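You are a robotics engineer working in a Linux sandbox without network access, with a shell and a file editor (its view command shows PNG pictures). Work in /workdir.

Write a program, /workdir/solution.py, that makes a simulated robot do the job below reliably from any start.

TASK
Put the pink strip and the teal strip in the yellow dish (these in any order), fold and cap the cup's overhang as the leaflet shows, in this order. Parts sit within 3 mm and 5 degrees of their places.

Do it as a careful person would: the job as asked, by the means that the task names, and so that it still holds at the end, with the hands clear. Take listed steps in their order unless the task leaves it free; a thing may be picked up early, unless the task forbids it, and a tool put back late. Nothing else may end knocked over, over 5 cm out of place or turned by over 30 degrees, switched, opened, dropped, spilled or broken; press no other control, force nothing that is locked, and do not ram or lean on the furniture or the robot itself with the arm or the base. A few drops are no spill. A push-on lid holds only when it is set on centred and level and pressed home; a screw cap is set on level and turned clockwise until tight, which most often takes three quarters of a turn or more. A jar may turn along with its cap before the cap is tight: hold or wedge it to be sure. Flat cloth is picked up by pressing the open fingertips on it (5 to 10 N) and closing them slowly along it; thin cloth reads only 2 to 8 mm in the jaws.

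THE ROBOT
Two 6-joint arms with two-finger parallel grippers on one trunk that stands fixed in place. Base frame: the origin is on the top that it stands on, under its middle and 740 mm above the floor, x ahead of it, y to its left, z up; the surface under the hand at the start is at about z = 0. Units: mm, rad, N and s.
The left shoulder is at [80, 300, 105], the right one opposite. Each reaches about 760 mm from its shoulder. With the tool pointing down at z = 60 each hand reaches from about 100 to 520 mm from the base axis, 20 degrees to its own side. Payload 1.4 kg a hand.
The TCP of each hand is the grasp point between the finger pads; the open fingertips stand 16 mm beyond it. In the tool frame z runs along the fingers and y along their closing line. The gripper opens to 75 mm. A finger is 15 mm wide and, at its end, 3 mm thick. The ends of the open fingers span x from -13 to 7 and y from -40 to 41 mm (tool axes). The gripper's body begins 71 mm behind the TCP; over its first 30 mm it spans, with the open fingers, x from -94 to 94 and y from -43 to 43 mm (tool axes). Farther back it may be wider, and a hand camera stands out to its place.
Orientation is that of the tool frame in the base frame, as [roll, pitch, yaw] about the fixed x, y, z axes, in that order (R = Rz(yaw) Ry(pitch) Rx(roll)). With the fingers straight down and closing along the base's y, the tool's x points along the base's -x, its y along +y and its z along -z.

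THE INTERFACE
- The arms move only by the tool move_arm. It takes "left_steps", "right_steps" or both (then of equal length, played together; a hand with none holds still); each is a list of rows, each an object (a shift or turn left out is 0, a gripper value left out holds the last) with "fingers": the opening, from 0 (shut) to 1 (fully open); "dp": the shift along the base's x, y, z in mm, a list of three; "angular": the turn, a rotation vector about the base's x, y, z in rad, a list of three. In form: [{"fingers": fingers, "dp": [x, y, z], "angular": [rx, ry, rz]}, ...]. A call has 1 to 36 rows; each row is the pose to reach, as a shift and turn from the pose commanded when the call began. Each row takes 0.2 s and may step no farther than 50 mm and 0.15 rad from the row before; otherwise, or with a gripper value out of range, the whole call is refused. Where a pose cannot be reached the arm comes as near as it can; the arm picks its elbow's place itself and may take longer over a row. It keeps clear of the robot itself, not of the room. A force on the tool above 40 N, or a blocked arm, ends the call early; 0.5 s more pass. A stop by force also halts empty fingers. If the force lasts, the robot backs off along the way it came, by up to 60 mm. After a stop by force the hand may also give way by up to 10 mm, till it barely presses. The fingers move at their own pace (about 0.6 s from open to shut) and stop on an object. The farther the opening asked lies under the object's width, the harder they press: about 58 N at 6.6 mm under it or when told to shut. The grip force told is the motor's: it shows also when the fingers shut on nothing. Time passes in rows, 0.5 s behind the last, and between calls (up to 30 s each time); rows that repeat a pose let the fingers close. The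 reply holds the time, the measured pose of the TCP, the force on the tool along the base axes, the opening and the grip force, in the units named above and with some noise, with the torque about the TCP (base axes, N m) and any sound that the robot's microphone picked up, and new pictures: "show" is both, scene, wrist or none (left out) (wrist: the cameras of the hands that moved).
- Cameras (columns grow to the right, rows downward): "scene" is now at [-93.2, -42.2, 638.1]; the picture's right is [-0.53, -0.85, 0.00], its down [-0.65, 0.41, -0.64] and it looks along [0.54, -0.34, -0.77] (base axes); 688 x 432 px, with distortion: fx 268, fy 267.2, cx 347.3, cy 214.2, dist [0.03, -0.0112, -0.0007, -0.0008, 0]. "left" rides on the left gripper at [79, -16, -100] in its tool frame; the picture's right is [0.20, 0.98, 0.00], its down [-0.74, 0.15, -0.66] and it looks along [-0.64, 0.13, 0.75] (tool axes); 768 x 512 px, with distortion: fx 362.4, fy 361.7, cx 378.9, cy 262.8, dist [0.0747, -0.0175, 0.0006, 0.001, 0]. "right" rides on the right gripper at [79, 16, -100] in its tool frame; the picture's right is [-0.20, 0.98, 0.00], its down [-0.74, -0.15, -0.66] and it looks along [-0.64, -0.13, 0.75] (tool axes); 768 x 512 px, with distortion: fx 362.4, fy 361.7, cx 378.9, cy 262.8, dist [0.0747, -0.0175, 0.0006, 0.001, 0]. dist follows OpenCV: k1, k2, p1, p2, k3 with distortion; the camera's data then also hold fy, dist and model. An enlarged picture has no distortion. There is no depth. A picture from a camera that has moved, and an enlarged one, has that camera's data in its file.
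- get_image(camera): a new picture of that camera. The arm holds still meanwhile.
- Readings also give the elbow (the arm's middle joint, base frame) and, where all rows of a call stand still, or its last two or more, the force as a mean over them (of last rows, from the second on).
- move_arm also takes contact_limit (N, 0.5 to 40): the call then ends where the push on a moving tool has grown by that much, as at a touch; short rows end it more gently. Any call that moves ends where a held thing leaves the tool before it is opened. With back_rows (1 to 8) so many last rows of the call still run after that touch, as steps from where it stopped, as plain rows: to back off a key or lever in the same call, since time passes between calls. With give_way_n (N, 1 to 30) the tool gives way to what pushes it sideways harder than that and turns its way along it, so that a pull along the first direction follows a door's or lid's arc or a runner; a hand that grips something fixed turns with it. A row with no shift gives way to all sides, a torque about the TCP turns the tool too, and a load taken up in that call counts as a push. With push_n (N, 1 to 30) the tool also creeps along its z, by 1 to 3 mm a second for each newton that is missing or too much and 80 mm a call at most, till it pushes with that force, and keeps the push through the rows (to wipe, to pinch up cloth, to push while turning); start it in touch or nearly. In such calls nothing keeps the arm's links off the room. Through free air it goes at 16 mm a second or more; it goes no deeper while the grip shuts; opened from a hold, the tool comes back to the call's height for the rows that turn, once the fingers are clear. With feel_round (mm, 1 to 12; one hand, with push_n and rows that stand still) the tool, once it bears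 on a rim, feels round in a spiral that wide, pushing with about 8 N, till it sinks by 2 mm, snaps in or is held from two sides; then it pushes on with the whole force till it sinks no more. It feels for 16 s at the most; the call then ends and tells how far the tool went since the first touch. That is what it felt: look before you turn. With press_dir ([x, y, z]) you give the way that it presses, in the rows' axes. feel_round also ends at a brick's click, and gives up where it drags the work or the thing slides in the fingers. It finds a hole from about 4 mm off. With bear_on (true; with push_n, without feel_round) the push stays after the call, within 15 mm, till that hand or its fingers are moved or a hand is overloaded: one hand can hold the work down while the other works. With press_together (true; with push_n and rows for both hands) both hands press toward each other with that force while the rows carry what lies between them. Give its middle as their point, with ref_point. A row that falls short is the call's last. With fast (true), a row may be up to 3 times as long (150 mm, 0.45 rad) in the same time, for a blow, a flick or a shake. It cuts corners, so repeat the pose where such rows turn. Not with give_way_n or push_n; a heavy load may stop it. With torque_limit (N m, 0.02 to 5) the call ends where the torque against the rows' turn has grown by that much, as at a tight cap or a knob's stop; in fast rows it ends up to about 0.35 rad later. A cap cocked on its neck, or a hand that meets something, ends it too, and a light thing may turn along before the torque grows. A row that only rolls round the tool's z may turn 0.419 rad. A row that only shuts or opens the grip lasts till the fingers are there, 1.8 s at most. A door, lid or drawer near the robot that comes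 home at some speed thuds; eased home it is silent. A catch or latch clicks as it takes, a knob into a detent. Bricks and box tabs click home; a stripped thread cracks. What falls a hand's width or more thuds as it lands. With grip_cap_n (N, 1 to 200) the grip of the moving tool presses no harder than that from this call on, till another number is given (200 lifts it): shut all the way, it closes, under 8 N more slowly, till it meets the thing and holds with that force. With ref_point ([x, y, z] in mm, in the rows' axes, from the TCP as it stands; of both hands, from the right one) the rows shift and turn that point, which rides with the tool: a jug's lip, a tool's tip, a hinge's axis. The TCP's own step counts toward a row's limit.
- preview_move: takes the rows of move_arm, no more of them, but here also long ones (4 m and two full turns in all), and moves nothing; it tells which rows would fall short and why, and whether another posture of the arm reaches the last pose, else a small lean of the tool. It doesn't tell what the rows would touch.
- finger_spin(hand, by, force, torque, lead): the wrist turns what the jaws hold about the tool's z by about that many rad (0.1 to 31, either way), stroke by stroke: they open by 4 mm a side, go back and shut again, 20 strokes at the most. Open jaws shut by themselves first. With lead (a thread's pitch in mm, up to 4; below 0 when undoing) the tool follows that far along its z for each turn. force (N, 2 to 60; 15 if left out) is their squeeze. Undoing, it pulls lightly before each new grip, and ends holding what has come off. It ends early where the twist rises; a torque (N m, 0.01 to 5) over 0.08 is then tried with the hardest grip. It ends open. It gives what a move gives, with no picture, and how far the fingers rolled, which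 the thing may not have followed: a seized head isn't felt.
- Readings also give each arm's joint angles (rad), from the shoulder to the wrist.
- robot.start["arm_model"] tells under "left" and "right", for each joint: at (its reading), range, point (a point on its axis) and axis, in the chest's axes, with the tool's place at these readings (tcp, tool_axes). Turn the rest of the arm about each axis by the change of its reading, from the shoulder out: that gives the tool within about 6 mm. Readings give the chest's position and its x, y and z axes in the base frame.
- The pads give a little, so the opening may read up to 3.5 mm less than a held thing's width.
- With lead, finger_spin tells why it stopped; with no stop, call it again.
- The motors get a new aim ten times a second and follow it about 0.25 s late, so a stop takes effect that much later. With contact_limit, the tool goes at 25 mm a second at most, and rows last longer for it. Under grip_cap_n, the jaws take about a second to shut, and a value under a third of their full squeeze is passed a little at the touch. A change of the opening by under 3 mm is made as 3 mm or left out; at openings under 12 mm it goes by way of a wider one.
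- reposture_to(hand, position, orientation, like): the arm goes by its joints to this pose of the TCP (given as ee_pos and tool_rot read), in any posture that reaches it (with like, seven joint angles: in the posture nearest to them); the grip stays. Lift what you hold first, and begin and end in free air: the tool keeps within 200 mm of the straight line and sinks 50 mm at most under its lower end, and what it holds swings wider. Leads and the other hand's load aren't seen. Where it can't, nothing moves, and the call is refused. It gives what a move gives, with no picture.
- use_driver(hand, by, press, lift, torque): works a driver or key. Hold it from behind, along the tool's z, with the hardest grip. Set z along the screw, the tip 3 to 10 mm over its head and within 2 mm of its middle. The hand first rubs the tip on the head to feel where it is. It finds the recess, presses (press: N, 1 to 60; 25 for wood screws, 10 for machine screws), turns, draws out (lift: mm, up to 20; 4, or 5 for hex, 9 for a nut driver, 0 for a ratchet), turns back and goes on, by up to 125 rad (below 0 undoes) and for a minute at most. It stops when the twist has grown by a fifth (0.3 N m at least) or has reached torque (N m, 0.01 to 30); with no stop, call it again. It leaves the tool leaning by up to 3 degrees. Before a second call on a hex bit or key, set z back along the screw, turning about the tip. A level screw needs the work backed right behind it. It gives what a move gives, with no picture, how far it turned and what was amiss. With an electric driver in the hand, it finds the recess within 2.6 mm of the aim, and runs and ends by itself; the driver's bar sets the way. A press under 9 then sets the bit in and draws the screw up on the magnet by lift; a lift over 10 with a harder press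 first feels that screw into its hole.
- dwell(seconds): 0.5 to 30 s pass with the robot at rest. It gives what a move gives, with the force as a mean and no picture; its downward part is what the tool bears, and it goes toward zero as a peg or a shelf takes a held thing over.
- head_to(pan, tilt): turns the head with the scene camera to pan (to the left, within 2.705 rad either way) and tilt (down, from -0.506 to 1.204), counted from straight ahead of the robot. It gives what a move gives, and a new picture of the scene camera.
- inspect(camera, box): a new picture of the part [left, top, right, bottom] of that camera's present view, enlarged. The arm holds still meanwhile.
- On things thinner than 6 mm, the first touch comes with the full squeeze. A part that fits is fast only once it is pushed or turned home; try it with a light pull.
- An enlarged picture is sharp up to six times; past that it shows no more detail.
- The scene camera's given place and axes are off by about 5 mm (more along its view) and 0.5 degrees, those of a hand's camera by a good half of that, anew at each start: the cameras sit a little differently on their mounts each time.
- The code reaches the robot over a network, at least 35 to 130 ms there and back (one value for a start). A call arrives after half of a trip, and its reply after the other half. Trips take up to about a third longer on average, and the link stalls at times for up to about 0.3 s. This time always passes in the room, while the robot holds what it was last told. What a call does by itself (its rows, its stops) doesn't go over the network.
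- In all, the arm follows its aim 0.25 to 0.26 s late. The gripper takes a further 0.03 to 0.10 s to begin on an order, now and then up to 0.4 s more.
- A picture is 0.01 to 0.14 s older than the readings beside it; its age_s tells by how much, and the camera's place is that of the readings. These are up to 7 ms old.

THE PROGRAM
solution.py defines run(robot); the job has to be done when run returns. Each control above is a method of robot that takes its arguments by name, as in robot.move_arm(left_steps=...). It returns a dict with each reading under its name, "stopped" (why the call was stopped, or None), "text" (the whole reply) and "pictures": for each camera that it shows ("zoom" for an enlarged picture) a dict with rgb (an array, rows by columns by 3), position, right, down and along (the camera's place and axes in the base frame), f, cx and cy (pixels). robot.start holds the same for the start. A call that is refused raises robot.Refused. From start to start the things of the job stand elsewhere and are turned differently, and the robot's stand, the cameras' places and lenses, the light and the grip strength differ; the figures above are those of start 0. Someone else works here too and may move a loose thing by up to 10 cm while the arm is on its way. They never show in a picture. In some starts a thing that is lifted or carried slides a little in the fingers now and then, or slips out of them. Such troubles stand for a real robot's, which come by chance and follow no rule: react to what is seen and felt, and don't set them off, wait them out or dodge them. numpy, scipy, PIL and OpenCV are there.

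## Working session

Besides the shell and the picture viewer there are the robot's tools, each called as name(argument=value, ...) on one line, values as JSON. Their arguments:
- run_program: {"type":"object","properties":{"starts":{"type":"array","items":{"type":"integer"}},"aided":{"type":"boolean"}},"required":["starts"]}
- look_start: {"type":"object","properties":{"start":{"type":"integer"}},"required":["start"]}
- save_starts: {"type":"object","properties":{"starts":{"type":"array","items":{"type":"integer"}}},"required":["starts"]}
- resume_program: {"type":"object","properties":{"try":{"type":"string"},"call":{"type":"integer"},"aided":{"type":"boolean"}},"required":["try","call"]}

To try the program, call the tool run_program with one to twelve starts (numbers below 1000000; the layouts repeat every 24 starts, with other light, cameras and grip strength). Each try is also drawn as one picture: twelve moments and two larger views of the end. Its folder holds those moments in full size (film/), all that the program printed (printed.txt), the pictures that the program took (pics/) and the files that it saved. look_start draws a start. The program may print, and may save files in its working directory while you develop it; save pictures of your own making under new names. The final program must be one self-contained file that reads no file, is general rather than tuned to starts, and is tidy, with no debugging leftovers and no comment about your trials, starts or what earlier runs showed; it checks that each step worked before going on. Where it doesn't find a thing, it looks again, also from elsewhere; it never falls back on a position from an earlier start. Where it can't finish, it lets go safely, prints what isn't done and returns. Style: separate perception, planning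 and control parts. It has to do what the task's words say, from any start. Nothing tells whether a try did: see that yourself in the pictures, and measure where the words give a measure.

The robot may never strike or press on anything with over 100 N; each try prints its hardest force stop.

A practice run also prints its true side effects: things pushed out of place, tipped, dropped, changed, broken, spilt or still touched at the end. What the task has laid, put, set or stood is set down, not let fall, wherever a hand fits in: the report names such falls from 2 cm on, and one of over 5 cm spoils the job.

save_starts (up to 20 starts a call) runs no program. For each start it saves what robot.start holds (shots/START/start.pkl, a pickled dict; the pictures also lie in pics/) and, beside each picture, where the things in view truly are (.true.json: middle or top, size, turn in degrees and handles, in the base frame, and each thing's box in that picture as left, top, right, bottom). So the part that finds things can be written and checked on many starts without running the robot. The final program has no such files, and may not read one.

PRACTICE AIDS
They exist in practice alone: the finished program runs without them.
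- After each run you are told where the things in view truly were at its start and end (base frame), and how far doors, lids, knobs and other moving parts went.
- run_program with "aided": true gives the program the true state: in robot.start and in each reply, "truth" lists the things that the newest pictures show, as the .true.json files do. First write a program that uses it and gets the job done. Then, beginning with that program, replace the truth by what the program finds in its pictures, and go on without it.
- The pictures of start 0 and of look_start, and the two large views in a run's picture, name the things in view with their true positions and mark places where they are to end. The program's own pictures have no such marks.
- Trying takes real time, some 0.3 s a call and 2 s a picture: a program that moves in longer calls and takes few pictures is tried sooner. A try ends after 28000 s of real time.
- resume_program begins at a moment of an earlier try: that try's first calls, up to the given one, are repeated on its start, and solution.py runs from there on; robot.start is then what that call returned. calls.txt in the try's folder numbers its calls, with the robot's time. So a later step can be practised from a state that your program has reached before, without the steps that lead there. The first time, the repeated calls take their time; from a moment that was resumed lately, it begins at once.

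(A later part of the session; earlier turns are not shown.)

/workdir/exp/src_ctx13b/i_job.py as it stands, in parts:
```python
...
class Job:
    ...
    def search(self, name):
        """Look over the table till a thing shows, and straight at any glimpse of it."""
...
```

```bash
cd /workdir && sed -n 1400,1903p solution.py
```

```text
def reading_of(reply):
    return Pose(reply["right_ee_pos"], Rotation.from_euler("xyz", reply["right_tool_rot"]).as_matrix())


class Arm:
    """The right arm and its camera. Poses given to it are true poses, as far as the world is known."""

    def __init__(self, robot):
        self.robot = robot
        shot = robot.start["pictures"]["right"]
        self.aim = reading_of(robot.start)  # the pose last commanded
        self.lead = Pose()  # from the reading to the command, in free air
        axes = Rotation.from_matrix(np.array([shot["right"], shot["down"], shot["along"]]).T).as_matrix()
        self.world = World(self.aim.inv() * Pose(shot["position"], axes))
        self.sounds = []
        self.load, self.source = None, None  # the thing in hand, and the tool's pose at which it was taken
        self.take(robot.start)

    def take(self, reply):
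        self.reply = reply
        self.sounds += re.findall("click|snap", reply["text"])
        motors = np.array(reply["right_joint angles"])[[0, 1, 3, 4, 5, 6]]
        self.world.follow(motors, reading_of(reply), reply["right_gripper_width"])

    @property
    def tool(self):
        return self.world.pose("tool")

    def command_for(self, q):
        pose = tool_at(q - self.world.error(q))
        return Pose(pose.p + self.lead.p, self.lead.R @ pose.R)

    def play(self, commands, opening=None, step=30.0, **options):
        """Run through commanded poses. False if the arm was stopped on the way."""
        poses = [self.aim]
        for command in commands:
            begin = poses[-1]
            shift, turn = begin.gap(command)
            ends = [joints_for(pose) for pose in (begin, command)]
            swing = 0 if any(q is None for q in ends) else np.abs(ends[1] - ends[0]).max()
            count = 1 + int(max(shift / step, turn / 0.12, swing / 0.13))
            poses += [begin.towards(command, (k + 1) / count) for k in range(count)]
        for first in range(1, len(poses), 36):
            part = poses[first:first + 36]
            rows = [{"dp": (pose.p - self.aim.p).tolist(), "angular": rotvec(pose.R @ self.aim.R.T).tolist()}
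                    for pose in part]
            if opening is not None:
                rows[0]["fingers"] = opening / FULL_OPENING
            self.take(self.robot.move_arm(right_steps=rows, **options))
            if self.reply["stopped"] or "out of reach" in self.reply["text"]:
                self.aim, self.lead = self.world.reading, Pose()
                self.check_load()
                return False
            self.aim = part[-1]
            self.check_load()
        return True

    def check_load(self):
        if self.load and self.world.opening < LEAST_WIDTH[self.load]:
            raise Dropped

    def note_lead(self):
        """Learn how far from their command the soft joints come to rest. Small changes are mostly chance."""
        reading = self.world.reading
        lead = Pose(self.aim.p - reading.p, self.aim.R @ reading.R.T)
        change = self.lead.gap(lead)[0]
        self.lead = self.lead.towards(lead, change ** 2 / (change ** 2 + 2.5 ** 2))

    def slide(self, poses, opening=None, step=12.0, **options):
        """Go straight from pose to pose."""
        joints = [joints_for(pose) for pose in poses]
        if any(q is None for q in joints):
            return False
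        return self.play([self.command_for(q) for q in joints + joints[-1:]], opening, step, **options)

    def settle(self, pose, within=2.0, **options):
        """Go straight to a pose in free air, and make up for it where the arm comes to rest beside it."""
        lead = self.lead
        for _ in range(4):
            if not self.slide([pose], **options):
                return False
            self.note_lead()
            if self.lead.gap(lead)[0] > 7:  # something is in the way
                self.lead = lead
                return False
            if self.tool.gap(pose)[0] < within:
                return True
        return self.tool.gap(pose)[0] < within + 3

    def travel(self, pose, space, opening=None):
        """Go to a pose on a clear route."""
        goal = space.joints(pose)
        route = None if goal is None else space.route(goal)
        if route is None:
            return False
        commands = []
        for a, b in zip(route, route[1:]):
            shift, turn = tool_at(a).gap(tool_at(b))
            count = 1 + int(max(shift / 22, turn / 0.09, np.abs(b - a).max() / 0.08))
            shares = np.arange(1, count + 3) / (count + 2)
            eased = (shares + np.sin(shares * np.pi / 2) ** 2) / 2
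            commands += [self.command_for(a + t * (b - a)) for t in eased]
        arrived = self.play(commands + commands[-1:], opening, step=45)
        if arrived:
            self.note_lead()
        return arrived

    def grip(self, opening, **options):
        """Set the fingers and tell the gap that they come to."""
        self.play([self.aim] * 4, opening, **options)
        return self.world.opening

    def press(self, pose, force):
        """Press straight down with the fingertips at this pose, and ease off again."""
        q = joints_for(pose)
        self.play([self.command_for(bearing_down(q, share * force)) for share in (0, 0.5, 1, 1, 1, 1, 0.5, 0)], step=5)

    def seize(self, name, point, squeeze):
        """Shut the fingers on a thing, which brings a point of it between them. False if they do not meet it."""
        self.grip(0, grip_cap_n=squeeze)
        if self.world.opening >= LEAST_WIDTH[name]:
            self.load, self.source = name, self.tool
            hold = self.tool.inv() * self.world.pose(name)
            self.world.place(name, "tool", hold.shifted(-hold(point) * [0, 1, 0]), GRASP_SPREAD[name])
        return self.load is not None

    def release(self, opening):
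        self.load = None
        self.grip(opening)

    def shoot(self):
        return self.robot.get_image(camera="right")["pictures"]["right"]


# ================================================================ the job

# Spots of the table to look at: range and bearing (degrees) from the arm's base.
SEARCH_SPOTS = ((450, 20), (230, 25), (680, 10), (700, 22), (330, 15), (580, 0), (200, 50), (520, 30), (760, 5))
TRIES = 4


class Job:
    def __init__(self, robot):
        self.arm = Arm(robot)
        self.white = white_of(robot.start["pictures"]["right"], self.world.pose("camera"))
        self.picture = Picture(robot.start["pictures"]["right"], self.white)
        self.seen, self.missed = set(), set()  # what the last picture showed, and what it should have shown

    @property
    def world(self):
        return self.arm.world

    # ---- looking

    def look(self, wanted=None):
        """Take a picture into the belief, and tell the things that it showed."""
        self.picture = Picture(self.arm.shoot(), self.white)
        self.arm.world, self.seen, self.missed = observed(self.world, self.picture, wanted)
        return self.seen

    def go(self, pose, opening=None):
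        """Travel to a pose, setting the fingers on the way."""
        for _ in range(3):
            if self.arm.travel(pose, Space(self.world, max(self.world.opening, opening or 0)), opening):
                return True
        return False

    def view(self, target, distance, wanted=None):
        """Look at a point from about this distance."""
        for pose in itertools.islice(Space(self.world, self.world.opening).viewpoints(target, distance), 3):
            if self.go(pose):
                return self.look(wanted)
        return set()

    def search(self, name):
        """Look over the table till a thing shows, and straight at any glimpse of it."""
        spots = [ARM_BASE + reach * heading(angle * DEG) for reach, angle in SEARCH_SPOTS]
        if name in self.world.frames:
            spots.insert(0, self.world.pose(name)(MIDDLES[name]))
        for distance, spot in itertools.product((440, 330), spots):
            if name in self.view(spot, distance, name):
                return
            likely = glimpses(self.world, self.picture, name)
            if likely and name in self.view(likely[0](MIDDLES[name]), distance, name):
                return
        raise GiveUp(f"the {name} is nowhere to be seen")

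    def examine(self, name, distance):
        """Make sure from nearby where a thing is."""
        for attempt in range(TRIES):
            if name in self.view(self.world.pose(name)(MIDDLES[name]), distance + 25 * attempt, name):
                return
            self.search(name)
        raise GiveUp(f"the {name} cannot be made out from nearby")

    def check_peg(self):
        """Before crossing the table, rise above the peg and find it afresh: it may have been moved into the way."""
        above = overhead(self.world)
        if above is not None and self.go(above):
            self.world.doubted = ("peg",)
        try:
            self.search("peg")
        finally:
            self.world.doubted = ()

    def check_cup(self):
        """Make sure where the cup stands on its peg, and learn how its print looks in the light there."""
        views = cup_views(Space(self.world, self.world.opening))
        if not any(self.go(pose) and "cup" in self.look("cup") for pose in views):
            raise GiveUp("the cup is not to be seen on its peg")
        remember_print(self.world, self.picture, afresh=True)

    def learn_print(self):
        """With the cup's pose known, learn its print afresh, unless the last picture bore it out."""
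        if "cup" not in self.seen:
            remember_print(self.world, self.picture, afresh=True)

    def survey(self):
        """Find how the camera sits on the hand, rise straight up, and find the things."""
        self.arm.world = observed(with_fingertips(self.world, self.picture), self.picture)[0]
        start, space = self.arm.tool, Space(self.world, FULL_OPENING)
        for height in np.linspace(start.p[2], 290, 4)[1:]:
            poses = [Pose([*start.p[:2], height], tool_axes(0, lean)) for lean in degrees(0, 80, 5)]
            self.arm.slide([next(pose for pose in poses if space.joints(pose) is not None)], step=25)
        self.picture = Picture(self.arm.shoot(), self.white)
        self.arm.world = observed(with_fingertips(self.world, self.picture), self.picture)[0]
        self.arm.grip(STRIP_OPENING)
        for reach, angle in SEARCH_SPOTS[:3]:
            self.view(ARM_BASE + reach * heading(angle * DEG), 440)
        for name in ("peg", "rest", "dish", "cap"):
            if name not in self.world.frames:
                self.search(name)

    # ---- taking things

    def reach(self, name, grasp, opening, standoffs):
        """Bring the open fingers to a grasp (in a thing's frame), looking again at each standoff on the way in."""
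        def goal(standoff):
            return backed(self.world.pose(name) * grasp, standoff)

        if not self.go(goal(standoffs[0]), opening):
            return False
        for standoff in (*standoffs, 0, 0, 0):
            expected = goal(0)
            guides = set(self.world.chain(name)[:2])
            firm = guides - set(STRIPS)  # glare may wash out a strip's colour
            if not self.look(name) & guides or self.missed & firm or expected.gap(goal(0))[0] > 20:
                break
            if self.arm.tool.gap(goal(0))[0] < 2.2:
                return True
            if not self.arm.settle(goal(standoff), 3 if standoff else 1.5, step=6):
                break
        else:
            return True
        self.back_off(standoffs[0])
        return False

    def back_off(self, distance):
        """Draw the hand back along its fingers, or else upward."""
        space, tool = Space(self.world, self.world.opening), self.arm.tool
        poses = (backed(tool, distance), backed(tool, distance / 2).shifted(distance / 2 * UP), raised(tool, distance))
        self.arm.slide([next((pose for pose in poses if space.joints(pose) is not None), poses[-1])])

    def take(self, name, grasp, opening, standoffs, squeeze):
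        """Grasp a thing. If the fingers miss it, open them and draw back."""
        if grasp is None or not self.reach(name, grasp, opening, standoffs):
            return False
        if not self.arm.seize(name, grasp.p, squeeze):
            self.arm.grip(opening)
            self.back_off(standoffs[0])
        return self.arm.load is not None

    def move(self, name, pick, put):
        """Pick a thing up and put it in its place, trying each again where it fails."""
        for _ in range(3 * TRIES):
            try:
                if (self.arm.load or pick(name)) and put(name):
                    return
            except Dropped:
                self.recover(name)
                if name in STRIPS and self.shows_in_dish(name):
                    return
        raise GiveUp(f"the {name} could not be put in its place")

    def recover(self, name):
        """Find out where a thing went that slipped from the fingers."""
        below = self.world.pose(name).p * [1, 1, 0]
        self.arm.release(FULL_OPENING)
        self.world.forget(name)
        if name == "cap":
            self.world.place(name, None, Pose(below + BOARD_TOP * UP), FIRST_SPREAD[name])
        elif name == "cup":
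            self.world.place(name, "rest", CUP_ON_REST, spread((0.5, 0.5, 8), (0.3, 0.3, 15)))
            self.examine("rest", 270)
            if name not in self.seen:
                raise GiveUp("the cup slipped from the fingers and is not back on its rest")

    def withdraw(self):
        """Put back what the hand may still hold, and take the hand well away from all things."""
        with contextlib.suppress(Dropped, self.arm.robot.Refused):
            if self.arm.load and self.go(raised(self.arm.source, 40)):
                self.arm.slide([self.arm.source], contact_limit=10)
                self.world.rehang(self.arm.load, None, spread(5, 5))
                self.arm.release(min(self.world.opening + 20, FULL_OPENING))
                self.back_off(50)
            if "peg" in self.world.frames:
                self.view(self.world.pose("peg")(PEG_TOP * UP), 320)

    # ---- the strips

    def pick_strip(self, name):
        if name not in self.world.frames:
            raise GiveUp(f"the {name} strip is lost")
        self.check_peg()
        self.examine("rest", 270)
        self.learn_print()
        grasp = next(strip_holds(Space(self.world, STRIP_OPENING), name), None)
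        if not self.take(name, grasp, STRIP_OPENING, (35, 14), 200):
            return False
        self.arm.slide([self.arm.tool.shifted(30 * UP)], step=8)
        self.look()
        return True

    def put_strip(self, name):
        self.check_peg()
        self.examine("dish", 330)
        expected, place = self.world.pose("dish"), strip_place(Space(self.world, 14), name)
        if place is None or not self.go(raised(place, 45)):
            return False
        self.look()
        place = strip_place(Space(self.world, 14), name, place)
        if "dish" in self.missed or expected.gap(self.world.pose("dish"))[0] > 25 or place is None:
            return False
        if not (self.arm.slide([raised(place, 40)]) and self.arm.settle(place, 3, step=6)):
            self.arm.slide([raised(place, 45)])
            return False
        self.arm.release(14)
        self.world.forget(name)
        self.arm.slide([raised(place, 70)])
        return self.shows_in_dish(name)

    def shows_in_dish(self, name):
        for along, distance in ((0, 300), (-50, 260), (50, 260), (0, 380)):
            seen = self.view(self.world.pose("dish")((along, 0, 0)), distance, "dish")
            if "dish" in seen and lies_in_dish(self.world, self.picture, name):
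                return True
        return False

    # ---- the cup

    def pick_cup(self, name):
        for distance in (400, 460, 340):
            if "board" not in self.world.frames and cap_spare_reach(self.world) < 15:
                self.view(self.world.pose("cap").p, distance, "board")
        self.check_peg()
        self.examine("rest", 270)
        self.learn_print()
        away = 5 * self.world.pose("cup").R[:, 2]
        if not self.take(name, next(cup_holds(Space(self.world, FULL_OPENING)), None), FULL_OPENING, (55, 25), 200):
            return False
        self.arm.slide([self.arm.tool.shifted(35 * UP + away)], step=8)
        self.look()
        return True

    def rake_cap(self):
        """Where the cap lies too far for the fingers, draw it nearer with the mouth of the held cup."""
        self.check_peg()
        for deeper in range(1, 7):
            self.examine("cap", 280)
            shift = cap_shift(self.world)
            way = None if shift is None else rake_way(Space(self.world, self.world.opening), shift, deeper)
            if way is None:
                return
            if self.go(way[0]):
                self.arm.settle(way[0])
                self.arm.slide(way[1:], step=5)
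                drawn = cap_laid(self.world, self.world.pose("cap").p + shift)
                self.world.place("cap", None, drawn, FIRST_SPREAD["cap"])
                self.world.loosen("dish", FIRST_SPREAD["dish"] / 4)

    def put_cup(self, name):
        if "board" in self.world.frames and cap_spare_reach(self.world) < 15:
            self.rake_cap()
        space = Space(self.world, self.world.opening)
        turn = turn_at_peg(space, self.world.frames[name][1], CUP_WAY)
        if turn is None:
            raise GiveUp("the peg is out of reach")

        def at(height):
            return over_peg(self.world, self.world.frames[name][1], turn, height)

        view = next(peg_views(space, turn), None)
        if view is None or not self.go(view) or "peg" not in self.look("peg"):
            self.examine("peg", 330)
        if not self.go(at(CUP_WAY[0])):
            return False
        self.look()
        self.arm.settle(at(CUP_WAY[0]))
        self.arm.slide([at(height) for height in CUP_WAY[1:]], contact_limit=10)
        self.look()
        cup = self.world.pose("cup")
        if cup.p[2] > CUP_ON_PEG + 25:
            self.arm.slide([at(height) for height in CUP_WAY[::-1] if height > cup.p[2]])
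            return False
        self.arm.release(FULL_OPENING)
        seat = Pose(self.world.pose("peg").p + CUP_ON_PEG * UP, turn_onto(cup.R[:, 2], UP) @ cup.R)
        self.world.place("cup", "peg", self.world.pose("peg").inv() * seat, spread((1.2, 1.2, 0.2), (0.6, 0.6, 2)))
        self.back_off(70)
        self.look()
        self.learn_print()
        return True

    # ---- the tabs

    def fold_tab(self, angle, axes, shift):
        """Push a tab over and press it flat. False if it is not heard to click."""
        clicks = self.arm.sounds.count("click")
        self.arm.slide(tab_stroke(self.world.pose("cup"), angle, axes)[:1])
        self.look()
        if "cup" in self.missed:
            self.check_cup()
            return False
        self.arm.slide(tab_stroke(self.world.pose("cup"), angle, axes, shift), step=4)
        return self.arm.sounds.count("click") > clicks

    def fold_tabs(self):
        self.arm.sounds, standing = [], [*TAB_ANGLES[::2], *TAB_ANGLES[1::2]]
        for shift in TAB_SHIFTS:
            axes = folding_axes(Space(self.world, 0))
            if axes is None or not self.go(tab_stroke(self.world.pose("cup"), 0, axes)[-1].shifted(15 * UP), 0):
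                raise GiveUp("the tabs are out of reach")
            standing = [angle for angle in standing if not self.fold_tab(angle, axes, shift)]
            if self.arm.sounds.count("click") >= len(TAB_ANGLES):
                return
        raise GiveUp("not all tabs are folded")

    # ---- the cap

    def pick_cap(self, name):
        self.examine(name, 240)
        if not self.take(name, next(cap_holds(Space(self.world, CAP_OPENING)), None), CAP_OPENING, (40, 18), 25):
            return False
        self.arm.slide([raised(self.arm.tool, 40)], step=8)
        self.look()
        return True

    def put_cap(self, name):
        turn = turn_at_peg(Space(self.world, self.world.opening), self.world.frames[name][1], CAP_WAY)
        if turn is None:
            raise GiveUp("the cup is out of reach")

        def at(height):
            foot = self.world.pose("cup")(CUP_HALF * UP)
            aside = (foot - self.world.pose("peg").p) * [1, 1, 0] - CAP_SHORT * heading(bearing(foot))
            return over_peg(self.world, self.world.frames[name][1], turn, FOOT_HEIGHT + height).shifted(aside)

        if not self.go(at(20)):
            return False
        if "cup" not in self.look():
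            self.check_cup()
            return False
        for height in (9, 4):
            if not self.arm.settle(at(height), 1.3, step=4):
                return False
            self.look()
        self.arm.sounds = []
        self.arm.slide([at(-CAP_SKIRT - 1)], step=2)
        self.arm.release(FULL_OPENING)
        self.world.rehang(name, "cup", spread((3, 3, 2), (6, 6, 0)))
        self.back_off(50)
        return self.press_cap()

    def press_cap(self):
        """Press the cap home with the closed fingertips, if it lies centred and level. False unless it snaps."""
        for force in CAP_FORCES:
            pose = cap_press(Space(self.world, 0))
            if pose is None or not self.go(pose.shifted(25 * UP), 0):
                break
            if not ("cap" in self.look() and cap_seated(self.world) or "snap" in self.arm.sounds):
                break
            pose = cap_press(Space(self.world, 0)) or pose
            self.arm.slide([pose.shifted(8 * UP), pose], step=4)
            self.arm.press(pose, force)
            self.arm.slide([pose.shifted(25 * UP)])
            if "snap" in self.arm.sounds:
                return True
        return False


def run(robot):
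    job = Job(robot)
    steps = {"finding the things": job.survey,
             "the pink strip into the dish": lambda: job.move("pink", job.pick_strip, job.put_strip),
             "the teal strip into the dish": lambda: job.move("teal", job.pick_strip, job.put_strip),
             "the cup onto the peg": lambda: job.move("cup", job.pick_cup, job.put_cup),
             "folding the tabs": job.fold_tabs,
             "the cap onto the cup": lambda: job.move("cap", job.pick_cap, job.put_cap)}
    try:
        for label in list(steps):
            steps[label]()
            del steps[label]
    except (GiveUp, robot.Refused) as reason:
        print(f"Stopped: {reason}. Not done: {'; '.join(steps)}.")
    job.withdraw()
```

```bash
cd /workdir && python - <<'E'
import glob,re,random
used={int(m.group(1)) for d in glob.glob('runs/*')+glob.glob('shots/*') for m in [re.search(r'(\d+)$',d)] if m}
final=[int(d.split('start')[1]) for d in glob.glob('runs/07[34]_*')]
print('missing layouts',set(range(24))-{s%24 for s in final}, 33604 in used)
random.seed(20261227)
lay=[l for l in range(24) if l!=4]; random.shuffle(lay)
out=[33604]
for l in lay:
    while True:
        s=random.randrange(1000,41000)*24+l
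        if s not in used: break
    out.append(s)
print(out[:12]); print(out[12:])
E
```

```text
missing layouts {4} False
[33604, 673413, 548334, 735229, 745344, 289505, 127000, 787522, 824996, 176319, 784742, 575274]
[848747, 53497, 401381, 449839, 902817, 680072, 904078, 235956, 404395, 526826, 556851, 354407]
```

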